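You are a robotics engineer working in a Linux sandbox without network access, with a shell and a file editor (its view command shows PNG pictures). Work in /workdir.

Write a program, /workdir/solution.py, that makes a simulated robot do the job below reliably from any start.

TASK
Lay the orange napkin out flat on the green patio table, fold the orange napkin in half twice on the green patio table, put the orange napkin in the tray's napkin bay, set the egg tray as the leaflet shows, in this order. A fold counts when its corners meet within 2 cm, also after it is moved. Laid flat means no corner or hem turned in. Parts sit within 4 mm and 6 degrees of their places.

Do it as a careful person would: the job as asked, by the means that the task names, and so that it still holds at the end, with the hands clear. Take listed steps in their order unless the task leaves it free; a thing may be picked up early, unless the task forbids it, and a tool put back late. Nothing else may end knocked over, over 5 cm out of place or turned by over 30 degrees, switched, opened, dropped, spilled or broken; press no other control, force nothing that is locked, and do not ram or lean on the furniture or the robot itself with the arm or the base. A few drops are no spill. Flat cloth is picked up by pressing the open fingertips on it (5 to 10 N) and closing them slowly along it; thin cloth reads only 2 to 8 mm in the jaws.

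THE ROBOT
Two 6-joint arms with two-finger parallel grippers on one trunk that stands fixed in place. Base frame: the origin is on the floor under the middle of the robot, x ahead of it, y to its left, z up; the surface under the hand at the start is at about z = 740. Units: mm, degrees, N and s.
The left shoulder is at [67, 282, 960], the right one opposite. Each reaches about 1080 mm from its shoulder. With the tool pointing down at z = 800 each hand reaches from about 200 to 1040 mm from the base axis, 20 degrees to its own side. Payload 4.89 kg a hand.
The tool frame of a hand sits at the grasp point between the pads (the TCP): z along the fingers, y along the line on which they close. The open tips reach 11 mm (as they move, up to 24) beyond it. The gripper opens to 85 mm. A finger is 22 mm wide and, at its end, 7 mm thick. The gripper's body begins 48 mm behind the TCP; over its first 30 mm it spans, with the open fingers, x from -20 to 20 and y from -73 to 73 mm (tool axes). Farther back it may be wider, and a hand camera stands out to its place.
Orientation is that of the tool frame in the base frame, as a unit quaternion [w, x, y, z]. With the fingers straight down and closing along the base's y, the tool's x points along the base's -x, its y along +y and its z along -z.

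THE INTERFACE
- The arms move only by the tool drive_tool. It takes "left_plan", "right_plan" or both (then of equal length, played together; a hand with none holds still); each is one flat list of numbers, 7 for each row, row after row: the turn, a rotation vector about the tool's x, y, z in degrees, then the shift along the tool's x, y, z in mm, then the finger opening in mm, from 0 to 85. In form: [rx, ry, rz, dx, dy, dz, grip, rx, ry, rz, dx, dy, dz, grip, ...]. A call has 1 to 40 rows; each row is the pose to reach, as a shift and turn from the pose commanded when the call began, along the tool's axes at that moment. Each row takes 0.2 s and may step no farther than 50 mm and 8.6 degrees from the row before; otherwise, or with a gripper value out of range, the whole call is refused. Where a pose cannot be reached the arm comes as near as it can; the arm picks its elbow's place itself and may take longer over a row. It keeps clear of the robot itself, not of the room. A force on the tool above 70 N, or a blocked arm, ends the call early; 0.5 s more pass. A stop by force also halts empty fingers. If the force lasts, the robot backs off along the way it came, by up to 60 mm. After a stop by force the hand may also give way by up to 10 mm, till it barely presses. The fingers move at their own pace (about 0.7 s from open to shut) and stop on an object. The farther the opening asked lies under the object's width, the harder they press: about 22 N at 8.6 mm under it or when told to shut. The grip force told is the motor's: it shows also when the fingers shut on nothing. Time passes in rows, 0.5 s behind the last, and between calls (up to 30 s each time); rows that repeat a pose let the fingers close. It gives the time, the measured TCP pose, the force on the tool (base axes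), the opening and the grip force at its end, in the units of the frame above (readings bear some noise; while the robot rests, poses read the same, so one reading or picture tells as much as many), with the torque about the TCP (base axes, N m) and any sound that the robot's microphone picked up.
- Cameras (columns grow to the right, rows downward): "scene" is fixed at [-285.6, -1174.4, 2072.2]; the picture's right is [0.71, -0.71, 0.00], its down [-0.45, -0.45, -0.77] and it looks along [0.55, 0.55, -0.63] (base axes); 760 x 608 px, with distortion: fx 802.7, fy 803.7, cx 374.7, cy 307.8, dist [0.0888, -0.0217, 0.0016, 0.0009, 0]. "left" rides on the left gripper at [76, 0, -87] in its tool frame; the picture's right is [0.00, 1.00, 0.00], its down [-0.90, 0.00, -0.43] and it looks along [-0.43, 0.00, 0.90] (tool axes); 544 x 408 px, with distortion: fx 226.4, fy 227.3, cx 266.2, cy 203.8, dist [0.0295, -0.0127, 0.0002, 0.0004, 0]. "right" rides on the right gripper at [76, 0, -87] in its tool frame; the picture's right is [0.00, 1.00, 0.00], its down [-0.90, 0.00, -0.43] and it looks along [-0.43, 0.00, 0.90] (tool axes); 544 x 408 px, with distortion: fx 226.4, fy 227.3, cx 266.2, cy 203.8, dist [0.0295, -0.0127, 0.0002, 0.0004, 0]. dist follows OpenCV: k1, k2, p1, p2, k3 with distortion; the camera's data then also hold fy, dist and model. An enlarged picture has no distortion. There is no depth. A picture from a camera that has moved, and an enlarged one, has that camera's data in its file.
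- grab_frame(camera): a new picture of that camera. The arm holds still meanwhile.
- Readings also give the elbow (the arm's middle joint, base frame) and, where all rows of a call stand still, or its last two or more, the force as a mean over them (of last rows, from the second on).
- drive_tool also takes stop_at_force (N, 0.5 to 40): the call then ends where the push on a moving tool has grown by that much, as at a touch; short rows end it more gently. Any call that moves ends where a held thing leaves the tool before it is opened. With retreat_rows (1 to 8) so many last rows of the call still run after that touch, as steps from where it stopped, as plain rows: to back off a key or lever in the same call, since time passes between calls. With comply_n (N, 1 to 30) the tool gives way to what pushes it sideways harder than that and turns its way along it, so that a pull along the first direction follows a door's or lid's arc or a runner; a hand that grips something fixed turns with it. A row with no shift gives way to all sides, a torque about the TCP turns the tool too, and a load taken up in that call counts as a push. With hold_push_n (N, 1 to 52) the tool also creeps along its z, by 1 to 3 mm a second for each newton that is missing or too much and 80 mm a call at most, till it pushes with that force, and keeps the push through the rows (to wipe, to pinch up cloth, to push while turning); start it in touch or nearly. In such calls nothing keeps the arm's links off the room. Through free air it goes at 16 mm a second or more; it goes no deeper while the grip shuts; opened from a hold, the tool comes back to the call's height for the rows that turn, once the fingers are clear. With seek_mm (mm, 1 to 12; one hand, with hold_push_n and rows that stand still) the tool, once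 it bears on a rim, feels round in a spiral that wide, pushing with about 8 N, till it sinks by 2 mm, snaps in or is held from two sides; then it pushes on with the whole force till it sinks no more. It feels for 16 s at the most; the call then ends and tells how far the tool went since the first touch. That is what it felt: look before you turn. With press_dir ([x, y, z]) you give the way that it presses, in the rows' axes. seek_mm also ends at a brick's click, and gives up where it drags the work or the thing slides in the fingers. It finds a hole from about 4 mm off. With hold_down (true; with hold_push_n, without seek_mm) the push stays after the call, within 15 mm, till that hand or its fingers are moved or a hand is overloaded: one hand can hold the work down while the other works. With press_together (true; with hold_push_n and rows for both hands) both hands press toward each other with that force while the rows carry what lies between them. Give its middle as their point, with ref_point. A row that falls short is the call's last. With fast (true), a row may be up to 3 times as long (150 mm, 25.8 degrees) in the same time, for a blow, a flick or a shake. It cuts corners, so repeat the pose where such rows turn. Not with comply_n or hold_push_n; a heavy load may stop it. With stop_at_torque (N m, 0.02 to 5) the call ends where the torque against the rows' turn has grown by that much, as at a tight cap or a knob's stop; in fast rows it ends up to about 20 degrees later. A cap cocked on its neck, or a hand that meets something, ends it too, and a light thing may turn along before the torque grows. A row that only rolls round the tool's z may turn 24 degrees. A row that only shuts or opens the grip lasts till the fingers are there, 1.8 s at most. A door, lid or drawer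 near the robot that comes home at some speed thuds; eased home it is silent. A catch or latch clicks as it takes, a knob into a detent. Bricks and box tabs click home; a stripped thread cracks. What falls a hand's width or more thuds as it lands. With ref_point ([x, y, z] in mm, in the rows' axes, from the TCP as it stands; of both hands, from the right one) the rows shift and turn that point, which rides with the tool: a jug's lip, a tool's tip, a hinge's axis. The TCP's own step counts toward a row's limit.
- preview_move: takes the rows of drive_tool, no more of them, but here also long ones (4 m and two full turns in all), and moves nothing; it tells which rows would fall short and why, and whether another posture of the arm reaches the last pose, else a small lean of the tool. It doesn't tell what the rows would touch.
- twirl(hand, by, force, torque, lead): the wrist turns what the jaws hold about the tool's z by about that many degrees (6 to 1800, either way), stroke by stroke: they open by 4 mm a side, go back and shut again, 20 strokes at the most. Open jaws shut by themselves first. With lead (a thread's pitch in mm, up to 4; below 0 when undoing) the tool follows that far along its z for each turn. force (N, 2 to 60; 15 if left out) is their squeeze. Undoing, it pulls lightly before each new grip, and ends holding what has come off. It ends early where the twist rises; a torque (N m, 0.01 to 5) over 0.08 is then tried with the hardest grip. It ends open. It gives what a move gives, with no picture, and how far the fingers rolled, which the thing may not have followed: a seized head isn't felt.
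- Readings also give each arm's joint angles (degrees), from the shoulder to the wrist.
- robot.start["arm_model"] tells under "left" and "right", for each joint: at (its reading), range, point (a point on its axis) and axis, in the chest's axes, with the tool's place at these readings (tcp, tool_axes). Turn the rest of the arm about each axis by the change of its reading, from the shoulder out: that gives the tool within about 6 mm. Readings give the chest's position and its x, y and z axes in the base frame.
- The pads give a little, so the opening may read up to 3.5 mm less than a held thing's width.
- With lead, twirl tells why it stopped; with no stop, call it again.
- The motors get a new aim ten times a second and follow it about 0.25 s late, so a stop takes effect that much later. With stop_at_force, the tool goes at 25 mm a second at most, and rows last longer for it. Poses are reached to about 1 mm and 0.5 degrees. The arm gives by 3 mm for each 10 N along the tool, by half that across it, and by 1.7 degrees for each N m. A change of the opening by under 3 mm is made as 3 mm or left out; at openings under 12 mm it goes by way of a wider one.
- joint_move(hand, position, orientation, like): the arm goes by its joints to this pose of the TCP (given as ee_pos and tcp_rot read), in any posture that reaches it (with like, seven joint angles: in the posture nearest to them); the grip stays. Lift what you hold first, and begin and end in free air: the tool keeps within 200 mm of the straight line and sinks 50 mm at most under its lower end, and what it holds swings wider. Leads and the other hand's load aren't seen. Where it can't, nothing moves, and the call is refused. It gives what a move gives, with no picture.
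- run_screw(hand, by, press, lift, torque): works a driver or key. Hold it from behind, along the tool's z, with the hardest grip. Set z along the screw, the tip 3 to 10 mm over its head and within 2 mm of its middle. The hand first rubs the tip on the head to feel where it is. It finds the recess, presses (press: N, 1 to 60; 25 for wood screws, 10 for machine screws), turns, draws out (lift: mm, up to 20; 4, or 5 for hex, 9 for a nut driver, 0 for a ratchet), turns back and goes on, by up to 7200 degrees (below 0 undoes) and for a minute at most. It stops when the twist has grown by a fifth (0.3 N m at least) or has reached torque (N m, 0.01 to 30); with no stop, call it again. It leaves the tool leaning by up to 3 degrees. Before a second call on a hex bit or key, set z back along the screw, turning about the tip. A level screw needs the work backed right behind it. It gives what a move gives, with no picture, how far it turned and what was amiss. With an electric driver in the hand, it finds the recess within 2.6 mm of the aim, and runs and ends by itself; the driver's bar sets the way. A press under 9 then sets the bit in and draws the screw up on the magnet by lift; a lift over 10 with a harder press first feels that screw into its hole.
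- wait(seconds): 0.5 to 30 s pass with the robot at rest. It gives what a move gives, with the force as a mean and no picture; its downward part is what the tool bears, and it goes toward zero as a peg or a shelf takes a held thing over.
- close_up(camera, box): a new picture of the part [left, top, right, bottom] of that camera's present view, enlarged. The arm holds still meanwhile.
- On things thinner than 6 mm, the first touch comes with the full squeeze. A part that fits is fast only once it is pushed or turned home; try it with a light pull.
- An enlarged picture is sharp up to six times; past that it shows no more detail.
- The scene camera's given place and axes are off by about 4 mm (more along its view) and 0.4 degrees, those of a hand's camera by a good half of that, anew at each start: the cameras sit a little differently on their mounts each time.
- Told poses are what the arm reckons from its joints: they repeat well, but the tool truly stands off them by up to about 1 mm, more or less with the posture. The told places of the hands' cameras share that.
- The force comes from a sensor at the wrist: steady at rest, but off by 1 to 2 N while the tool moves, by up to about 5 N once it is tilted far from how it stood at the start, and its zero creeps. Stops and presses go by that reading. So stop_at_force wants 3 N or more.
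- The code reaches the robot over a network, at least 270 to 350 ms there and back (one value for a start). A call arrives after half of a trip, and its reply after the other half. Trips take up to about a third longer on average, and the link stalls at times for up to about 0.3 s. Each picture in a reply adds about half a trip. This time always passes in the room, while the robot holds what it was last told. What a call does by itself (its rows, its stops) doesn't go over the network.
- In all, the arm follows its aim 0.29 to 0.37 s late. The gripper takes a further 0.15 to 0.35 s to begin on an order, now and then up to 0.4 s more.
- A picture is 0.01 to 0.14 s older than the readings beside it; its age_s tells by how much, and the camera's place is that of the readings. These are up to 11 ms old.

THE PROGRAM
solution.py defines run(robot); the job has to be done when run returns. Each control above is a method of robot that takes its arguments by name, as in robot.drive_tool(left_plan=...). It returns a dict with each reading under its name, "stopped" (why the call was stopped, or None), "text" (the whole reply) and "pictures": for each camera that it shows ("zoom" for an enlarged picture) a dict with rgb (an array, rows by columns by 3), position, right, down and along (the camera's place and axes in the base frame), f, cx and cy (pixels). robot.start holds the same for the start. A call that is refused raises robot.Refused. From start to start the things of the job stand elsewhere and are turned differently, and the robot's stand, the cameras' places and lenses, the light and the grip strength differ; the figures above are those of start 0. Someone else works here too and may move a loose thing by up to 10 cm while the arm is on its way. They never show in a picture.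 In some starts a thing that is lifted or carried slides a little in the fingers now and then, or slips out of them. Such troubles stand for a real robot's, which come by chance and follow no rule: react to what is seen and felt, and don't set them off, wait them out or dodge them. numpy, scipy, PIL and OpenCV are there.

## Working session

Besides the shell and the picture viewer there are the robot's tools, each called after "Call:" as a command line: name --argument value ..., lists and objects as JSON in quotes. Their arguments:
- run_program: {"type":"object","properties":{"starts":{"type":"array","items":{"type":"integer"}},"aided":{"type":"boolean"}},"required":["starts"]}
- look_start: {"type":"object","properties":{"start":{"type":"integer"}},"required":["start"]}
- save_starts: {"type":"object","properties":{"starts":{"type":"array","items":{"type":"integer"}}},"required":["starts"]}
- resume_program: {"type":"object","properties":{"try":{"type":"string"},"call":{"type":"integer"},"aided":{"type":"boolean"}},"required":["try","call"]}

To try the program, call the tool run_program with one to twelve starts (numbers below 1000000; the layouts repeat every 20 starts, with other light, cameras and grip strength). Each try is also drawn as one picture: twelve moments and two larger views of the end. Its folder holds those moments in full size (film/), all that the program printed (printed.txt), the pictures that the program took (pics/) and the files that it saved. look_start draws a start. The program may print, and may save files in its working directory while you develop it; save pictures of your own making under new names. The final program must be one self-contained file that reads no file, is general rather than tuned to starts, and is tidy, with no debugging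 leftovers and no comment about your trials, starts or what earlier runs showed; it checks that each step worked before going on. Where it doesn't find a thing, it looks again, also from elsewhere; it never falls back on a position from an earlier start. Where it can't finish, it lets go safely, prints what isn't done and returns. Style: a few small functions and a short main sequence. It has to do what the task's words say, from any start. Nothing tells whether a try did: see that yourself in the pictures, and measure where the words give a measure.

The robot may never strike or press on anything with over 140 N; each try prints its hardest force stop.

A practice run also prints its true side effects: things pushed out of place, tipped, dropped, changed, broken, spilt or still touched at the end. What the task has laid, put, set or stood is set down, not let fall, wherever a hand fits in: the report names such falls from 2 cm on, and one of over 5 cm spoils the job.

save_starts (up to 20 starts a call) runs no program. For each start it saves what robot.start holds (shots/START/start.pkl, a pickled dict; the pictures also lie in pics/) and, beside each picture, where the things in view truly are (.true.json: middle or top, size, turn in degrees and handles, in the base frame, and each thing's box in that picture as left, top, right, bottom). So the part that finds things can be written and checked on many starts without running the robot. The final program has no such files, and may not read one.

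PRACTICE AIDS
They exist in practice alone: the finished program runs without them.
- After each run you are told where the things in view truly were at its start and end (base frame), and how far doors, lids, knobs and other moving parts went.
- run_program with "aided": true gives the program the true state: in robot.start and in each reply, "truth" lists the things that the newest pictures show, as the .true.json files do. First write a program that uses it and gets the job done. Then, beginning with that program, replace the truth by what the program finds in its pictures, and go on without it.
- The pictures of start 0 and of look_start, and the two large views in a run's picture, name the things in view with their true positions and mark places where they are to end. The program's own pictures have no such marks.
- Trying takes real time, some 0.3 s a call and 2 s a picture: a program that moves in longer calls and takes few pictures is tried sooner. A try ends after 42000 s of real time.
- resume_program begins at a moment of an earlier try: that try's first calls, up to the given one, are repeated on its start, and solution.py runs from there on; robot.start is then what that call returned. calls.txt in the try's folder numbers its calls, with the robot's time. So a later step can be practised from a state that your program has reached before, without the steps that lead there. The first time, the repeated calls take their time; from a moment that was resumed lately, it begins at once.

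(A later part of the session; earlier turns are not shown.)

```bash
cd /workdir; cat src/a_base.py src/b_site.py
```

```text
"""Lay the napkin flat, fold it twice, put it in the tray's bay and set the egg tray."""
import itertools
import math

import cv2
import numpy as np
from scipy.optimize import least_squares
from scipy.spatial.transform import Rotation

LEFT, RIGHT = "left", "right"
HANDS = (LEFT, RIGHT)
SIDE = {LEFT: 1, RIGHT: -1}
OTHER = {LEFT: RIGHT, RIGHT: LEFT}
TABLE_Z = 740.0
OPEN = 85.0
CRAMPED = 640.0  # with more reach than this to spare, an arm is folded up as far as it goes
UP = np.array([0.0, 0.0, 1.0])
EDGE_SAMPLES = 90


class Unfinished(Exception):
    """A step of the job could not be done."""


# ---------------------------------------------------------------- geometry

def unit(v):
    return np.asarray(v, float) / max(np.linalg.norm(v), 1e-9)


def heading(v):
    return math.degrees(math.atan2(v[1], v[0]))


def direction(degrees):
    return np.array([math.cos(math.radians(degrees)), math.sin(math.radians(degrees))])


def across(v):
    return np.array([-v[1], v[0]])


def at(xy, z):
    return np.array([xy[0], xy[1], z], float)


def dist(a, b):
    return float(np.linalg.norm(np.asarray(a, float)[:2] - np.asarray(b, float)[:2]))


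def tool(yaw=0.0, lean=0.0, toward=0.0):
    """Fingers down, then leaning their tips toward a heading. At yaw 0 they close along y, with the camera behind."""
    tilt = Rotation.from_rotvec(at(lean * direction(toward - 90), 0), degrees=True)
    return tilt * Rotation.from_euler("z", yaw, degrees=True) * Rotation.from_quat([0, 1, 0, 0])


def leaning(yaw, lean):
    """The same, with the lean as a level vector in degrees."""
    return tool(yaw, float(np.linalg.norm(lean)), heading(lean))


def wrapped(degrees):
    return (degrees + 180) % 360 - 180


def closing_yaw(line, near):
    """The yaw nearest to `near` at which the fingers close along `line`."""
    return (heading(line) - near) % 180 - 90 + near


def tip_length(opening):
    """How far the fingertips stand beyond the TCP."""
    return math.sqrt(57.15 ** 2 - (opening / 2 - 5.5) ** 2) - 32.5


def by_tip(tip, rotation, grip=None, opening=0.0):
    """The pose that brings the fingertips to a point."""
    return tip - tip_length(opening) * rotation.apply(UP), rotation, grip


def arm_base(hand):
    return np.array([60.0, 420.0 * SIDE[hand], 960.0])


def spare_reach(hand, position, rotation=None):
    """By how many mm the arm could stretch beyond this pose."""
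    fingers = -UP if rotation is None else rotation.apply(UP)
    wrist = np.asarray(position, float) - 242 * fingers - arm_base(hand)
    radius = max(np.linalg.norm(wrist[:2]), 140.0)
    out = at(direction(heading(wrist) + SIDE[hand] * math.degrees(math.asin(130 / radius))), 0)
    forward = unit(np.cross(np.cross(out, UP), fingers))
    return 812 - math.hypot((wrist - 100 * forward) @ out, (wrist - 100 * forward)[2])


# ---------------------------------------------------------------- motion

class Arms:
    """Moves the hands through poses in the base frame and keeps the newest readings."""

    def __init__(self, robot):
        self.robot = robot
        self.reading = robot.start
        self.grip = {h: 0.0 if self.reading[h + "_grasp_force"] > 3 else min(OPEN, self.width(h)) for h in HANDS}
        self.mount = {h: mount_of(robot.start, h) for h in HANDS}
        self.mount_error = {h: np.zeros(3) for h in HANDS}
        self.green = {h: table_colour(robot.start["pictures"][h]["rgb"]) for h in HANDS}

    def position(self, hand):
        return np.array(self.reading[hand + "_ee_pos"], float)

    def rotation(self, hand):
        return Rotation.from_quat(np.roll(self.reading[hand + "_tcp_rot"], -1))

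    def width(self, hand):
        return self.reading[hand + "_width"]

    def holds(self, hand):
        return self.grip[hand] < self.width(hand) - 1.0

    def load(self, hand):
        """The force on a hand and its torque about the TCP in N mm."""
        return np.array([self.reading[hand + "_contact_force"], 1000 * np.array(self.reading[hand + "_moment"])])

    def move(self, *stops, step=45.0, rest=0, **options):
        """Go through stops {hand: (position, rotation, grip)}, None keeping a value. Tells why it stopped early."""
        hands = [h for h in HANDS if any(h in stop for stop in stops)]
        now = {h: (self.position(h), self.rotation(h), self.grip[h]) for h in hands}
        rows = {h: [] for h in hands}
        for stop in stops:
            aim = {h: [old if new is None else new for new, old in zip(stop.get(h, now[h]), now[h])] for h in hands}
            turn = {h: self._turn(now[h][1], aim[h][1]) for h in hands}
            count = math.ceil(max(max(np.linalg.norm(aim[h][0] - now[h][0]) / step, turn[h][1] / 7.5, 1) for h in hands))
            for h, k in itertools.product(hands, range(1, count + 1)):
                a = k / count
                rows[h].append((now[h][0] + a * (aim[h][0] - now[h][0]), turn[h][0](a), now[h][2] + a * (aim[h][2] - now[h][2])))
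            now = aim
        return self.play({h: r + r[-1:] * rest for h, r in rows.items()}, **options)

    @staticmethod
    def _turn(start, end):
        """A blend of two orientations whose yaw never passes the wrist's end stop, and its length in degrees."""
        def split(rotation):
            lean = Rotation.align_vectors([rotation.apply(UP)], [-UP])[0]
            return np.array([*lean.as_rotvec(degrees=True)[:2], heading(-(lean.inv() * rotation).apply([1, 0, 0]))])
        a, b = split(start), split(end)

        def blend(t):
            x, y, yaw = a + t * (b - a)
            return Rotation.from_rotvec([x, y, 0], degrees=True) * tool(yaw)
        steps = [(blend(t / 8).inv() * blend((t + 1) / 8)).magnitude() for t in range(8)]
        return blend, math.degrees(8 * max(steps))

    def play(self, rows, **options):
        """Drive the rows {hand: [(position, rotation, grip), ...]} as they are."""
        for first in range(0, len(next(iter(rows.values()))), 40):
            plans = {}
            for hand, poses in rows.items():
                origin, back = self.position(hand), self.rotation(hand).inv()
                if first and np.linalg.norm(poses[first - 1][0] - origin) > 4:
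                    return "fell short"
                plans[hand + "_plan"] = [float(v) for p, r, g in poses[first:first + 40]
                                         for v in (*(back * r).as_rotvec(degrees=True), *back.apply(p - origin), np.clip(g, 0, OPEN))]
            self.reading = self.robot.drive_tool(**plans, **options)
            for hand in rows:
                self.grip[hand] = plans[hand + "_plan"][-1]
            if self.reading["stopped"]:
                return self.reading["stopped"]
        return None

    def go(self, hand, position=None, rotation=None, grip=None, **options):
        return self.move({hand: (position, rotation, grip)}, **options)

    def bring(self, hand, pose):
        """Move one hand to a pose while the other makes way."""
        return self.move({hand: pose, OTHER[hand]: park_pose(OTHER[hand])})

    def picture(self, hand, points=None):
        """A picture from a hand's camera, enlarged round the points if any are given."""
        rotation = self.rotation(hand)
        if points is None:
            view = self.robot.grab_frame(camera=hand)["pictures"][hand]
        else:
            size = np.array(self.mount[hand]["rgb"].shape[1::-1])
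            pixels = project(self.mount[hand], rotation.inv().apply(points - self.position(hand)))
            low, high = np.clip(pixels.min(0), 0, size - 20), np.clip(pixels.max(0), 20, size)
            view = self.robot.close_up(camera=hand, box=[int(v) for v in (*low, *np.maximum(high, low + 20))])["pictures"]["zoom"]
        return {**view, "position": view["position"] - rotation.apply(self.mount_error[hand]), "green": self.green[hand]}


# ---------------------------------------------------------------- pictures

def mount_of(reading, hand):
    """A hand camera's data in the frame of its tool."""
    view = reading["pictures"][hand]
    back = Rotation.from_quat(np.roll(reading[hand + "_tcp_rot"], -1)).inv()
    axes = {key: back.apply(np.array(view[key])) for key in ("right", "down", "along")}
    return {**view, **axes, "position": back.apply(view["position"] - np.array(reading[hand + "_ee_pos"]))}


def project(view, points):
    """The pixels at which points of the base frame show."""
    offset = np.asarray(points, float) - view["position"]
    depth = np.maximum(offset @ view["along"], 1.0)
    x, y = np.clip(offset @ view["right"] / depth, -1.7, 1.7), np.clip(offset @ view["down"] / depth, -1.7, 1.7)
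    if view.get("dist") is not None:
        k1, k2, p1, p2, k3 = view["dist"]
        r = x * x + y * y
        gain = 1 + r * (k1 + r * (k2 + r * k3))
        x, y = x * gain + 2 * p1 * x * y + p2 * (r + 2 * x * x), y * gain + p1 * (r + 2 * y * y) + 2 * p2 * x * y
    return np.stack([view["f"] * x + view["cx"], view.get("fy", view["f"]) * y + view["cy"]], -1)


def shades(rgb):
    """Red over green, blue over green and green itself, as logarithms."""
    red, green, blue = np.moveaxis(np.log(cv2.GaussianBlur(rgb.astype(np.float32), (0, 0), 0.7) + 4), -1, 0)
    return np.dstack([red - green, blue - green, green])


def table_colour(rgb):
    """The shades of the green table in a picture, which take in the camera's colour cast."""
    pixels = shades(rgb).reshape(-1, 3)
    return np.median(pixels[(pixels[:, 0] < -0.07) & (pixels[:, 1] < 0.05) & (pixels[:, 2] > 3.8)], axis=0)


class Map:
    """A picture laid onto a level plane, rows along x and columns along y, its shades measured from the table's."""

    def __init__(self, view, low, high, z=TABLE_Z, cell=1.0):
        self.low, self.cell = np.array(low[:2], float), cell
        self.xy = np.stack(np.meshgrid(*(np.arange(low[i], high[i], cell) for i in (0, 1)), indexing="ij"), -1)
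        pixels = project(view, np.dstack([self.xy, np.full(self.xy.shape[:2], z)])).astype(np.float32)
        self.seen = ((pixels > 1) & (pixels < np.array(view["rgb"].shape[1::-1]) - 2)).all(-1)
        self.red, self.blue, self.light = np.moveaxis(cv2.remap(shades(view["rgb"]), pixels, None, cv2.INTER_LINEAR) - view["green"], -1, 0)
        self.table = self.seen & (np.hypot(self.red, self.blue) < 0.12)
        if self.table.mean() > 0.1:
            self.light -= np.median(self.light[self.table])

    def outline(self, mask):
        contours = cv2.findContours(mask.astype(np.uint8), cv2.RETR_EXTERNAL, cv2.CHAIN_APPROX_NONE)[0]
        return self.low + self.cell * max(contours, key=cv2.contourArea)[:, 0, ::-1]

    def filled(self, outline):
        cells = np.round(16 * (outline - self.low)[:, ::-1] / self.cell).astype(np.int32)
        return cv2.fillPoly(np.zeros(self.seen.shape, np.uint8), [cells], 1, shift=4) > 0

    def blobs(self, mask, least):
        """The outlines of the mask's pieces that cover at least so many square millimetres."""
        contours = cv2.findContours((mask & self.seen).astype(np.uint8), cv2.RETR_EXTERNAL, cv2.CHAIN_APPROX_NONE)[0]
        return [self.low + self.cell * c[::-1, 0, ::-1] for c in contours if cv2.contourArea(c) * self.cell ** 2 > least]


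def area(outline):
    return cv2.contourArea(outline.astype(np.float32))


def box_of(outline):
    """The middle of the smallest rectangle round an outline, its short and long side, and the long side's heading."""
    middle, (first, second), turn = cv2.minAreaRect(outline.astype(np.float32))
    return np.array(middle), min(first, second), max(first, second), turn + (90 if second > first else 0)


def morph(mask, operation, size):
    disc = cv2.getStructuringElement(cv2.MORPH_ELLIPSE, (size, size))
    return cv2.morphologyEx(mask.astype(np.uint8), operation, disc) > 0


def look_pose(arms, hand, target, height, yaw=0.0):
    """A pose in reach from which the camera has the target in the part of its view that the fingers leave free."""
    mount = arms.mount[hand]
    free = unit(mount["along"] - 0.3 * mount["down"])
    upright = tool(yaw, math.degrees(math.atan2(free[0], free[2])), yaw)
    for pull in range(0, 400, 20):
        eye = at(target[:2] + pull * unit(arm_base(hand)[:2] - target[:2]), target[2] + height)
        rotation = Rotation.align_vectors([unit(target - eye)], [upright.apply(free)])[0] * upright
        position = eye - rotation.apply(mount["position"])
        if spare_reach(hand, position, rotation) > 20:
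            break
    return position, rotation, OPEN


def park_pose(hand):
    return np.array([430.0, 480.0 * SIDE[hand], 1060.0]), tool(), OPEN


def box_points(low, high, z=TABLE_Z):
    return np.array([[x, y, z] for x in (low[0], high[0]) for y in (low[1], high[1])])


def hull_of(view, points):
    """The corners of a convex body's outline in a picture, with the outward normals and lengths of its sides."""
    pixels = project(view, points)
    corners = pixels[cv2.convexHull(pixels.astype(np.float32), returnPoints=False)[:, 0]]
    sides = np.roll(corners, -1, 0) - corners
    lengths = np.linalg.norm(sides, axis=1)
    return corners, sides[:, ::-1] * [1, -1] / np.maximum(lengths, 1e-9)[:, None], lengths


def edges_near(view, image, points, span):
    """The sharpest changes of colour within a span of pixels of a convex body's outline, all round it."""
    corners, normals, lengths = hull_of(view, points)
    run = np.r_[0, lengths.cumsum()]
    places = np.linspace(0, run[-1], EDGE_SAMPLES, endpoint=False)
    spots = np.stack([np.interp(places, run, np.r_[c, c[0]]) for c in corners.T], -1)
    offsets = np.arange(-span - 1, span + 1.01, 0.25)[:, None]
    lines = spots[:, None] + offsets * normals[np.searchsorted(run, places, "right") - 1, None]
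    colours = cv2.remap(image, lines.astype(np.float32), None, cv2.INTER_CUBIC, borderMode=cv2.BORDER_REPLICATE)
    steps = np.linalg.norm(colours[:, 8:] - colours[:, :-8], axis=2)
    best = (steps * np.linspace(1, 2, steps.shape[1])).argmax(1)
    return lines[np.arange(len(lines)), best + 4][(steps.max(1) > 5) & (best > 0) & (best < steps.shape[1] - 1)]


def fit(view, body, start, spans):
    """The values for which body(values) has its outline on the picture's edges, and the share of the outline that has."""
    image = cv2.GaussianBlur(view["rgb"].astype(np.float32), (0, 0), 1.2)
    values = start = np.array(start, float)
    scale = view["f"] / np.linalg.norm(body(values).mean(0) - view["position"])
    for span in spans:
        edges = edges_near(view, image, body(values), span * scale)

        def misses(trial):
            corners, normals, _ = hull_of(view, body(trial))
            return np.r_[((edges[:, None] - corners) * normals).sum(-1).max(1) / scale, 0.05 * (trial - start)]
        result = least_squares(misses, values, bounds=(start - 28, start + 28), loss="cauchy", f_scale=0.2 * span, max_nfev=12)
        values = result.x
    return values, np.sum(np.abs(result.fun[:len(edges)]) < 0.4 * spans[-1]) / EDGE_SAMPLES


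# ---------------------------------------------------------------- the table and the tray

TRAY_HALF, BAY_HALF = np.array([173.0, 112.0]), 103.0
TRAY_RIM_Z, INSERT_Z, TRAY_FLOOR_Z = 766.0, 758.0, 746.0
LOOK_Z = 890.0
COLOURS = {  # the height at which a colour mostly shows, the least width of a part of it, and its test
    "blue": (782, 26, lambda m: m.blue - m.red > 0.25),
    "pale": (776, 24, lambda m: (m.red > 0.08) & (m.red < 0.33) & (m.blue > 0.0) & (m.light > -0.03)),
    "dark": (786, 14, lambda m: (m.red > 0.09) & (m.red < 0.3) & (m.blue > 0.06) & (m.light < -0.08)),
    "ochre": (768, 26, lambda m: (m.red - m.blue > 0.4) & (m.red < 0.6) & (m.blue < -0.12) | (m.red > 0.3) & (m.light < -0.9)),
}


class Tray:
    """The tray's middle and axes: the first points from the holes to the bay, the second to the left."""

    def __init__(self, point, turn, offset):
        self.axes = np.array([direction(turn), direction(turn + 90)])
        self.middle = point - np.asarray(offset) @ self.axes
        self.bay = self.spot((61, 0))

    def spot(self, offset):
        return self.middle + np.asarray(offset) @ self.axes

    def covers(self, xy, margin=0):
        return (np.abs((xy - self.middle) @ self.axes.T) < TRAY_HALF + margin).all(-1)


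class Thing:
    """Something small that stands about, as far as an overview tells."""

    def __init__(self, colour, xy):
        self.colour, self.xy, self.floor, self.top = colour, xy, TABLE_Z, TABLE_Z + 57
        self.kind, self.placed, self.likeness = None, False, {}


class Site:
    """What is known of the table: its front edge, the tray, the lane and the spot for the napkin, and the things beside it."""

    def __init__(self, arms):
        self.things = []
        self.tray, self.front = find_tray(arms)
        self.lane = self.tray.middle[1] - 328
        self.spread = np.array([0.88 * self.front + 246, self.lane])

    def survey(self, arms, hand, shift=(0, 0)):
        """Look over one hand's part of the table and note anew what stands there."""
        low, high = np.array([[-20, -640], [520, 230]] if hand == RIGHT else [[-20, -330], [520, 600]]) + [self.front, self.lane]
        target = np.array([self.front + 225, self.lane + (-260 if hand == RIGHT else 160)]) + shift
        arms.bring(hand, look_pose(arms, hand, at(target, TABLE_Z), 560))
        self.note(arms.picture(hand, box_points((low[0], target[1] - 340), (high[0], target[1] + 340))), low, high)

    def note(self, view, low, high):
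        self.things = [thing for thing in self.things if thing.placed]
        self.ground = Map(view, low, high, cell=2.0)
        free = morph(self.ground.table, cv2.MORPH_CLOSE, 5)
        for thing, outline in things_in(view, low, high, self.tray):
            if all(dist(thing.xy, other.xy) > 30 for other in self.things if other.placed):
                self.things.append(thing)
                free |= morph(self.ground.filled(outline), cv2.MORPH_DILATE, 13) & ~self.tray.covers(self.ground.xy)
        self.distance = 2 * cv2.distanceTransform(np.pad(morph(free, cv2.MORPH_CLOSE, 5), 1).astype(np.uint8), cv2.DIST_L2, 5)[1:-1, 1:-1]

    def room(self, xy, but=None):
        """How far a point of the table is from whatever else is there."""
        row, column = np.clip((xy - self.ground.low) / 2, 0, np.array(self.distance.shape) - 1).astype(int)
        return min([self.distance[row, column]] + [dist(xy, thing.xy) - 24 for thing in self.things if thing is not but])

    def highest(self, start, end, but):
        """The top of the highest thing near a straight way."""
        way = np.linspace(start[:2], end[:2], 30)
        return max([TRAY_RIM_Z] + [t.top for t in self.things if t is not but and np.linalg.norm(way - t.xy, axis=1).min() < 70])

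    def free_spot(self, thing, near, room, allowed):
        """The allowed spot with so much room that lies nearest to a point; failing that, a tighter one."""
        spots = [xy for xy in self.ground.xy[::7, ::7].reshape(-1, 2) if allowed(xy)]
        if not spots:
            raise Unfinished("there is no room on the table")
        return min(spots, key=lambda xy: dist(xy, near) + 25 * max(0, room - self.room(xy, thing)))


def things_in(view, low, high, tray):
    """The small coloured things that a view shows on the table or in the tray, each with its outline on the table."""
    for colour, (z, least, test) in COLOURS.items():
        plan = Map(view, low, high, z, 1.5)
        for outline in plan.blobs(morph(test(plan), cv2.MORPH_OPEN, 5), 170):
            middle, short, long, _ = box_of(outline)
            if long > 85 or short < least or not low[0] + 32 < middle[0] < high[0] - 42:
                continue
            inside = plan.filled(outline)
            ring = morph(inside, cv2.MORPH_DILATE, 15) & ~morph(inside, cv2.MORPH_DILATE, 7)
            if plan.table[ring].mean() > 0.45 or (tray.covers(middle, -10) and colour != "ochre"):
                thing, hollow = Thing(colour, middle), (plan.light[inside] < -0.7).mean()
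                thing.likeness = {"egg": short - 37, "salt": 37 - short, "honey": hollow - 0.05, "lid": 0.05 - hollow}
                yield thing, view["position"][:2] + (outline - view["position"][:2]) * (view["position"][2] - TABLE_Z) / (view["position"][2] - z)


def tray_in(view):
    """The tray, found by its dark insert, or None."""
    plan = Map(view, (200, -150), (1100, 750), INSERT_Z, 1.5)
    insert = morph((plan.red > 0.28) & (plan.blue > -0.07) & (plan.light < 0.05), cv2.MORPH_OPEN, 3)
    for outline in plan.blobs(morph(insert, cv2.MORPH_CLOSE, 3), 11000):
        middle, short, long, turn = box_of(outline)
        if abs(short - 122) < 22 and abs(long - 206) < 22:
            return Tray(middle, turn % 180 - 90, (-103, 0))
    return None


def find_tray(arms):
    """The tray, from afar and then from near by, and the x of the table's front edge."""
    for target in ((530, 320), (700, 320), (480, 200), (620, 480)):
        arms.bring(LEFT, look_pose(arms, LEFT, at(target, TABLE_Z), 580))
        tray = tray_in(arms.picture(LEFT))
        if tray:
            arms.go(LEFT, *look_pose(arms, LEFT, at(tray.spot((-130, 0)), TABLE_Z), 360))
            view = arms.picture(LEFT)
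            tray = tray_in(view) or tray
            ground = Map(view, tray.middle - [400, 330], tray.middle - [150, 120])
            rows = morph(ground.table, cv2.MORPH_CLOSE, 9).mean(1) > 0.3
            return tray, ground.xy[np.flatnonzero(~rows).max(initial=0), 0, 0] + 4
    raise Unfinished("the tray is not to be seen")


def look_down(arms, hand, xy, yaw):
    """An enlarged picture from straight above a point, or from as nearly above it as the arm reaches."""
    rotation = tool(yaw)
    position = at(xy - rotation.apply(arms.mount[hand]["position"] - arms.mount_error[hand])[:2], LOOK_Z)
    while spare_reach(hand, position) < 12:
        position -= 10 * at(unit((position - arm_base(hand))[:2]), 0)
    arms.bring(hand, (position, rotation, None if arms.holds(hand) else OPEN))
    return arms.picture(hand, box_points(xy - 55, xy + 55, TABLE_Z + 35))


def calibrate(arms, hand, measure):
    """Measure one spot with the hand turned both ways: half the difference is the camera's offset on its mount."""
    first, second = measure(90), measure(-90)
    if first is None or second is None or dist(first, second) > 16:
        return False
    arms.mount_error[hand] += tool(90).inv().apply(at((first - second) / 2, 0))
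    return True
```

```bash
cd /workdir; cat src/c_cloth.py
```

```text
# ---------------------------------------------------------------- seeing and holding the napkin

NAPKIN = 315.0
PINCHES = {1: (28, 0.0, 7), 2: (32, 1.7, 14), 4: (32, 3.2, 14)}  # layers: bite, drop of the outer fingertip, push
INSET = 16.0


def cloth_in(plan, tray):
    """Where a map shows the napkin. Its paler hem counts only where it can't be the tray's wood."""
    orange = morph((plan.red > 0.55) & (plan.red - plan.blue > 0.85) & plan.seen, cv2.MORPH_OPEN, 5)
    hem = (plan.red - plan.blue > 0.42) & morph(orange, cv2.MORPH_DILATE, 25) & ~tray.covers(plan.xy, 6)
    return morph(morph(orange | hem, cv2.MORPH_CLOSE, 11), cv2.MORPH_ERODE, 3) & plan.seen


def napkin_in(plan, tray):
    """The napkin's outline on a map, anticlockwise, or None."""
    outlines = plan.blobs(cloth_in(plan, tray), 6000)
    if not outlines:
        return None
    outline = max(outlines, key=area)
    return outline if cv2.contourArea(outline.astype(np.float32), True) > 0 else outline[::-1]


def see_napkin(arms, site):
    """The napkin's outline from above. The right hand looks while the left one holds the napkin."""
    low, high = np.array([site.front - 25, site.lane - 260]), np.array([site.front + 450, site.lane + 220])
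    busy = arms.holds(LEFT)
    for hand, height, wider in ((RIGHT, 520, 0), (RIGHT, 600, 150)) if busy else ((LEFT, 520, 0), (RIGHT, 560, 150), (LEFT, 600, 300)):
        pose = look_pose(arms, hand, at((low + high) / 2 - [40 * busy, 70 * busy], TABLE_Z), height)
        arms.move({hand: pose}) if busy else arms.bring(hand, pose)
        view = arms.picture(hand, box_points(low - wider, high + wider))
        outline = napkin_in(Map(view, low - [35, 70 + wider], high + [70, 110 + wider]), site.tray)
        if outline is not None:
            return outline
    raise Unfinished("the napkin is not to be seen")


def turning(points):
    edges = np.roll(points, -1, 0) - points
    angles = np.degrees(np.arctan2(edges[:, 1], edges[:, 0]))
    return wrapped(angles - np.roll(angles, 1))


class Corner:
    """A corner of an outline: its point, and the directions and lengths of the edges that leave it."""

    def __init__(self, points, i):
        self.point = points[i]
        ends = [points[i - 1], points[(i + 1) % len(points)]]
        self.edges = [unit(end - self.point) for end in ends]
        self.lengths = [dist(end, self.point) for end in ends]
        self.angle = 180 - turning(points)[i]
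        self.out = unit(self.normal(0) + self.normal(1))
        self.square = math.exp(-((self.angle - 90) / 18) ** 2) * min(1, min(self.lengths) / 60)

    def normal(self, k):
        """The outward normal of edge k."""
        return across(self.edges[k]) * (-1 if k else 1)

    def on_edge(self, k, distance):
        return self.point + distance * self.edges[k], self.normal(k)


def corners_of(outline):
    """The outline's outward corners, without those at which it hardly bends."""
    points = cv2.approxPolyDP(outline.astype(np.float32), 4.0, True)[:, 0].astype(float)
    while len(points) > 4 and np.abs(turning(points)).min() < 20:
        points = np.delete(points, np.abs(turning(points)).argmin(), 0)
    return [corner for corner in (Corner(points, i) for i in range(len(points))) if corner.angle < 165]


class Sheet:
    """An outline taken as a rectangle: its axes, its sizes along them and its corners, keyed by their signs along the axes."""

    def __init__(self, outline):
        ahead = direction((box_of(outline)[3] + 45) % 90 - 45)
        self.outline, self.axes = outline, np.array([ahead, across(ahead)])
        local = outline @ self.axes.T
        low, high = local.min(0), local.max(0)
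        self.size, self.middle, self.area = high - low, (low + high) / 2 @ self.axes, area(outline)
        self.corners, self.gap, self.blunt = {}, 0.0, 0.0
        for signs in itertools.product((-1, 1), repeat=2):
            gaps = np.linalg.norm(local - np.where(np.array(signs) > 0, high, low), axis=1)
            corner = (local[gaps < gaps.min() + 35] * signs).max(0) * signs
            self.corners[signs] = corner @ self.axes
            self.gap = max(self.gap, gaps.min())
            self.blunt = max(self.blunt, np.linalg.norm(local - corner, axis=1).min())
        log('   sheet', rnd(self.size), 'area', round(self.area / NAPKIN ** 2, 3), 'gap', round(self.gap), 'blunt', round(self.blunt), 'turn', round(heading(ahead)), [rnd(c) for c in self.corners.values()])

    def measures(self, size, within):
        """Whether it is a whole rectangle of this size."""
        return max(*np.abs(self.size - size), self.gap / 2, self.blunt) < within and self.area > np.prod(np.array(size) - 0.7 * within)

    def spot(self, signs, axis, inset=INSET):
        """A point near a corner, on the edge that faces along an axis, and that edge's outward normal."""
        return self.corners[signs] - inset * signs[1 - axis] * self.axes[1 - axis], signs[axis] * self.axes[axis]


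def pinch(arms, grips, layers=1, deeper=0):
    """For {hand: (point on the edge, outward normal, yaw)}: pin the cloth with one fingertip and draw the other up to it.
    On several layers the tool is leant till both fingers bear alike: the outer one then catches the lowest layer."""
    bite, drop, push = np.add(PINCHES[layers], (deeper, 0, 0)).tolist()

    def pose(hand, width, height):
        point, normal, yaw = grips[hand]
        slope = drop / (max(width, 8) + 7)
        tip = at(point - (bite - width / 2) * normal, TABLE_Z + height + slope * (width / 2 + 7))
        return by_tip(tip, leaning(yaw, -math.degrees(slope) * normal), width, width)
    opening = bite + (8 if layers == 1 else 6)
    arms.move(*({h: pose(h, opening, height) for h in grips} for height in (130, 36)), rest=3 * (layers > 1))
    unloaded = {h: arms.load(h) for h in grips}
    if len(grips) > 1:
        arms.move({h: pose(h, opening, 8) for h in grips}, step=5, stop_at_force=5)
    for hand in grips:
        arms.go(hand, *pose(hand, opening, -6), step=4, stop_at_force=3.5)
    floor = {h: arms.position(h)[2] - pose(h, opening, 0)[0][2] for h in grips}
    if max(floor.values()) > 16:
        return False
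    for hand in [*grips] * 5 if layers > 1 else ():
        arms.play({hand: [pose(hand, opening, floor[hand])] * 6}, hold_push_n=push)
        (force, torque), normal = arms.load(hand) - unloaded[hand], at(grips[hand][1], 0)
        outward = (torque @ np.cross(normal, UP) - 22 * force @ normal) / max(force[2], 3)
        log('   level', round(drop, 2), round(outward), rnd(force, 1))
        if -6 < outward < 13:
            break
        drop += np.clip((4 - outward) / 40, -0.7, 0.7)
        floor[hand] = arms.position(hand)[2] - pose(hand, opening, 0)[0][2]
    widths = [*np.linspace(opening, 0, 9 if layers == 1 else 13)[1:], 0]
    arms.play({h: [pose(h, w, floor[h]) for w in widths] for h in grips}, hold_push_n=push)
    arms.move({h: (arms.position(h) + 0.5 * UP, None, None) for h in grips}, rest=2)
    return all(map(arms.holds, grips))


def let_go(arms, site):
    """Free the hands. What still hangs from them is first laid down on the table."""
    def release(hands):
        if hands:
            low = {h: (at(arms.position(h), min(arms.position(h)[2], TABLE_Z + 80)) if arms.holds(h) else None, None, None) for h in hands}
            high = {h: (at(arms.position(h), max(arms.position(h)[2], LOOK_Z)), None, None) for h in hands}
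            arms.move(low, {h: (None, None, 40) for h in hands}, high, step=30)
            arms.move({h: park_pose(h) for h in hands})
    hanging = [h for h in HANDS if arms.holds(h) and arms.position(h)[2] > TABLE_Z + 170]
    release([h for h in HANDS if h not in hanging and arms.grip[h] < 50])
    if hanging:
        arms.move(*({h: (np.array([site.front + x, site.lane + 130 * SIDE[h] * (len(hanging) - 1), z]), None, None) for h in hanging}
                    for x, z in ((110, 1130), (130, 1000), (270, TABLE_Z + 50))), step=30)
    release(hanging)


# ---------------------------------------------------------------- laying the napkin flat

def take_corner(arms, site, outline, hint, missed):
    """With the left hand, pinch the tip of the napkin that looks most like one of its own corners. Notes a miss."""
    def handy(corner):
        free = not site.tray.covers(corner.point, 30) or np.abs(site.tray.axes @ (corner.point - site.tray.bay)).max() < BAY_HALF - 15
        return free and spare_reach(LEFT, at(corner.point, 880)) > 5 and corner.point[0] > site.front + 5

    def merit(corner):
        near = 0 if hint is None else 1.5 * math.exp(-dist(corner.point, hint) / 30)
        tried = sum(dist(corner.point, point) < 25 for point in missed)
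        return corner.square + near - 0.6 * tried + (180 - corner.angle + dist(corner.point, outline.mean(0))) / 300
    corner = max(filter(handy, corners_of(outline)), key=merit, default=None)
    point, out = (corner.point, corner.out) if corner else (outline.mean(0) + [0, 14], direction(90))
    taken = pinch(arms, {LEFT: (point, out, closing_yaw(out, 0))}, deeper=min(12 * len(missed), 24))
    missed.append(point)
    return taken


def lay_tail(arms, site, yaw):
    """Hang the napkin from the left hand and draw it out to the left, so that its farthest corner trails. Gives that corner."""
    def pose(out, height, lean):
        return {LEFT: by_tip(np.array([site.front + 125, site.lane + out, TABLE_Z + height]), tool(yaw, lean, -90))}
    arms.move({LEFT: (arms.position(LEFT) + 60 * UP, None, None), RIGHT: park_pose(RIGHT)}, pose(20, 400, 35), pose(-20, 500, 50), step=35)
    arms.move(pose(-170, 500, 55), step=25, rest=4)
    arms.move(pose(-150, 460, 55), pose(110, 290, 45), pose(330, 120, 35), step=25)
    return min(corners_of(see_napkin(arms, site)), key=lambda c: c.point[1]) if arms.holds(LEFT) else None


def lay_across(arms, site, rotations, span, beyond):
    """Hang the napkin between both hands, draw it taut and drag it over the table's front edge to so far beyond its spot."""
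    def poses(x, z, width):
        middle = site.lane - max(width - 290, 0) / 2
        return {h: (np.array([x, middle + SIDE[h] * width / 2, z]), rotations[h], None) for h in HANDS}
    front, end = site.front, site.spread[0] + beyond
    arms.move({h: (arms.position(h) + 60 * UP, None, None) for h in HANDS}, poses(front + 110, 1090, span - 25), step=35)
    if not all(map(arms.holds, HANDS)):
        return False
    taut = arms.move(poses(front + 110, 1090, span + 14), step=4, stop_at_force=3)
    span = dist(arms.position(LEFT), arms.position(RIGHT)) - (6 if taut else 10)
    if all(map(arms.holds, HANDS)):
        path = ((front - 45, 1085), (front - 45, 960), (front + 20, 840), (end - 60, 800), (end, TABLE_Z + 32))
        arms.move(*(poses(x, z, span) for x, z in path), step=28)
    return all(map(arms.holds, HANDS))


def slide_off(arms, hands):
    """Open the hands that hold the far hem low over the table and draw them on, so that the hem falls flat."""
    path = ((0, 0, 0), (30, 0, 6), (36, 25 if len(hands) == 1 else 0, 100))
    arms.move(*({h: (arms.position(h) + shift, None, 30) for h in hands} for shift in path), step=30)


def spread_from_corner(arms, site):
    """With one corner in the left hand, find its neighbour and lay the napkin out by the two. Gives a corner that it saw."""
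    for yaw in (0, -125):
        tail = lay_tail(arms, site, yaw)
        if tail is None:
            return None
        log('   tail', rnd(tail.point), round(tail.angle), rnd(tail.lengths), round(dist(tail.point, arms.position(LEFT))))
        length = dist(tail.point, arms.position(LEFT))
        if abs(tail.angle - 90) < 30 or length < 310:
            break
    if abs(tail.angle - 90) > 30 or length < 335:
        return tail.point
    far = int(tail.edges[1][0] > tail.edges[0][0])
    point, normal = tail.on_edge(far, min(75, tail.lengths[far] - 5))
    helper = closing_yaw(normal, 0)
    if not pinch(arms, {RIGHT: (point, normal, helper)}):
        return tail.point
    if not lay_across(arms, site, {LEFT: tool(yaw, 30, -90), RIGHT: tool(helper, 20, 90)}, 350, 90):
        return None
    slide_off(arms, [RIGHT])
    corner = min(corners_of(see_napkin(arms, site)), key=lambda c: c.point[0])
    log('   neighbour', rnd(corner.point), round(corner.angle), rnd(corner.lengths), round(dist(corner.point, arms.position(LEFT))))
    point, normal = corner.on_edge(int(corner.edges[1][1] > corner.edges[0][1]), INSET)
    if not pinch(arms, {RIGHT: (point, normal, closing_yaw(normal, 45))}):
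        return corner.point
    if lay_across(arms, site, {LEFT: tool(-90 if yaw else 90, 30, -90), RIGHT: tool(90)}, 272, 130):
        slide_off(arms, HANDS)
    return None


def spread_by_hem(arms, site, outline):
    """If the napkin's near hem shows whole, lay it out by the two corners of that hem. Gives whether it shows."""
    near = sorted(corners_of(outline), key=lambda c: c.point[0])[:2]
    if abs(dist(near[0].point, near[1].point) - NAPKIN) > 14 or min(c.square for c in near) < 0.6:
        return False
    left, right = sorted(near, key=lambda c: -c.point[1])
    along = unit(left.point - right.point)
    grips = {h: (c.point - SIDE[h] * INSET * along, across(along), closing_yaw(across(along), -90 * SIDE[h]))
             for h, c in ((LEFT, left), (RIGHT, right))}
    if pinch(arms, grips) and lay_across(arms, site, {h: tool(-90 * SIDE[h]) for h in HANDS}, 282, 130):
        slide_off(arms, HANDS)
    return True


def smooth_corners(arms, sheet):
    """Stroke the two far corners outward with shut fingertips."""
    def poses(short, height):
        spots = {h: sheet.spot((-1, SIDE[h]), 0, 13)[0] + (NAPKIN - short) * sheet.axes[0] for h in HANDS}
        return {h: by_tip(at(spots[h], TABLE_Z + height), tool(heading(sheet.axes[0]) - 90 * SIDE[h]), 0) for h in HANDS}
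    arms.move(poses(54, 130), poses(54, 12))
    arms.move(poses(48, 7), poses(26, 5), poses(16, 3), poses(13, 0.5), step=5, rest=2)
    arms.move(poses(13, 130))


def flatten(arms, site, hint=None):
    """Lay the napkin out flat in its lane, beginning at a corner near the hint. Gives the sheet."""
    missed = []
    for _ in range(16):
        let_go(arms, site)
        sheet = Sheet(see_napkin(arms, site))
        if sheet.measures((NAPKIN - 10, NAPKIN), 24) and dist(sheet.middle, site.spread) < 32:
            smooth_corners(arms, sheet)
            sheet = Sheet(see_napkin(arms, site))
            if sheet.measures((NAPKIN, NAPKIN), 13):
                return sheet
        if not spread_by_hem(arms, site, sheet.outline) and take_corner(arms, site, sheet.outline, hint, missed):
            hint = spread_from_corner(arms, site)
            if arms.holds(LEFT) or arms.grip[LEFT]:
                missed.clear()
    raise Unfinished("the napkin does not lie flat")
```

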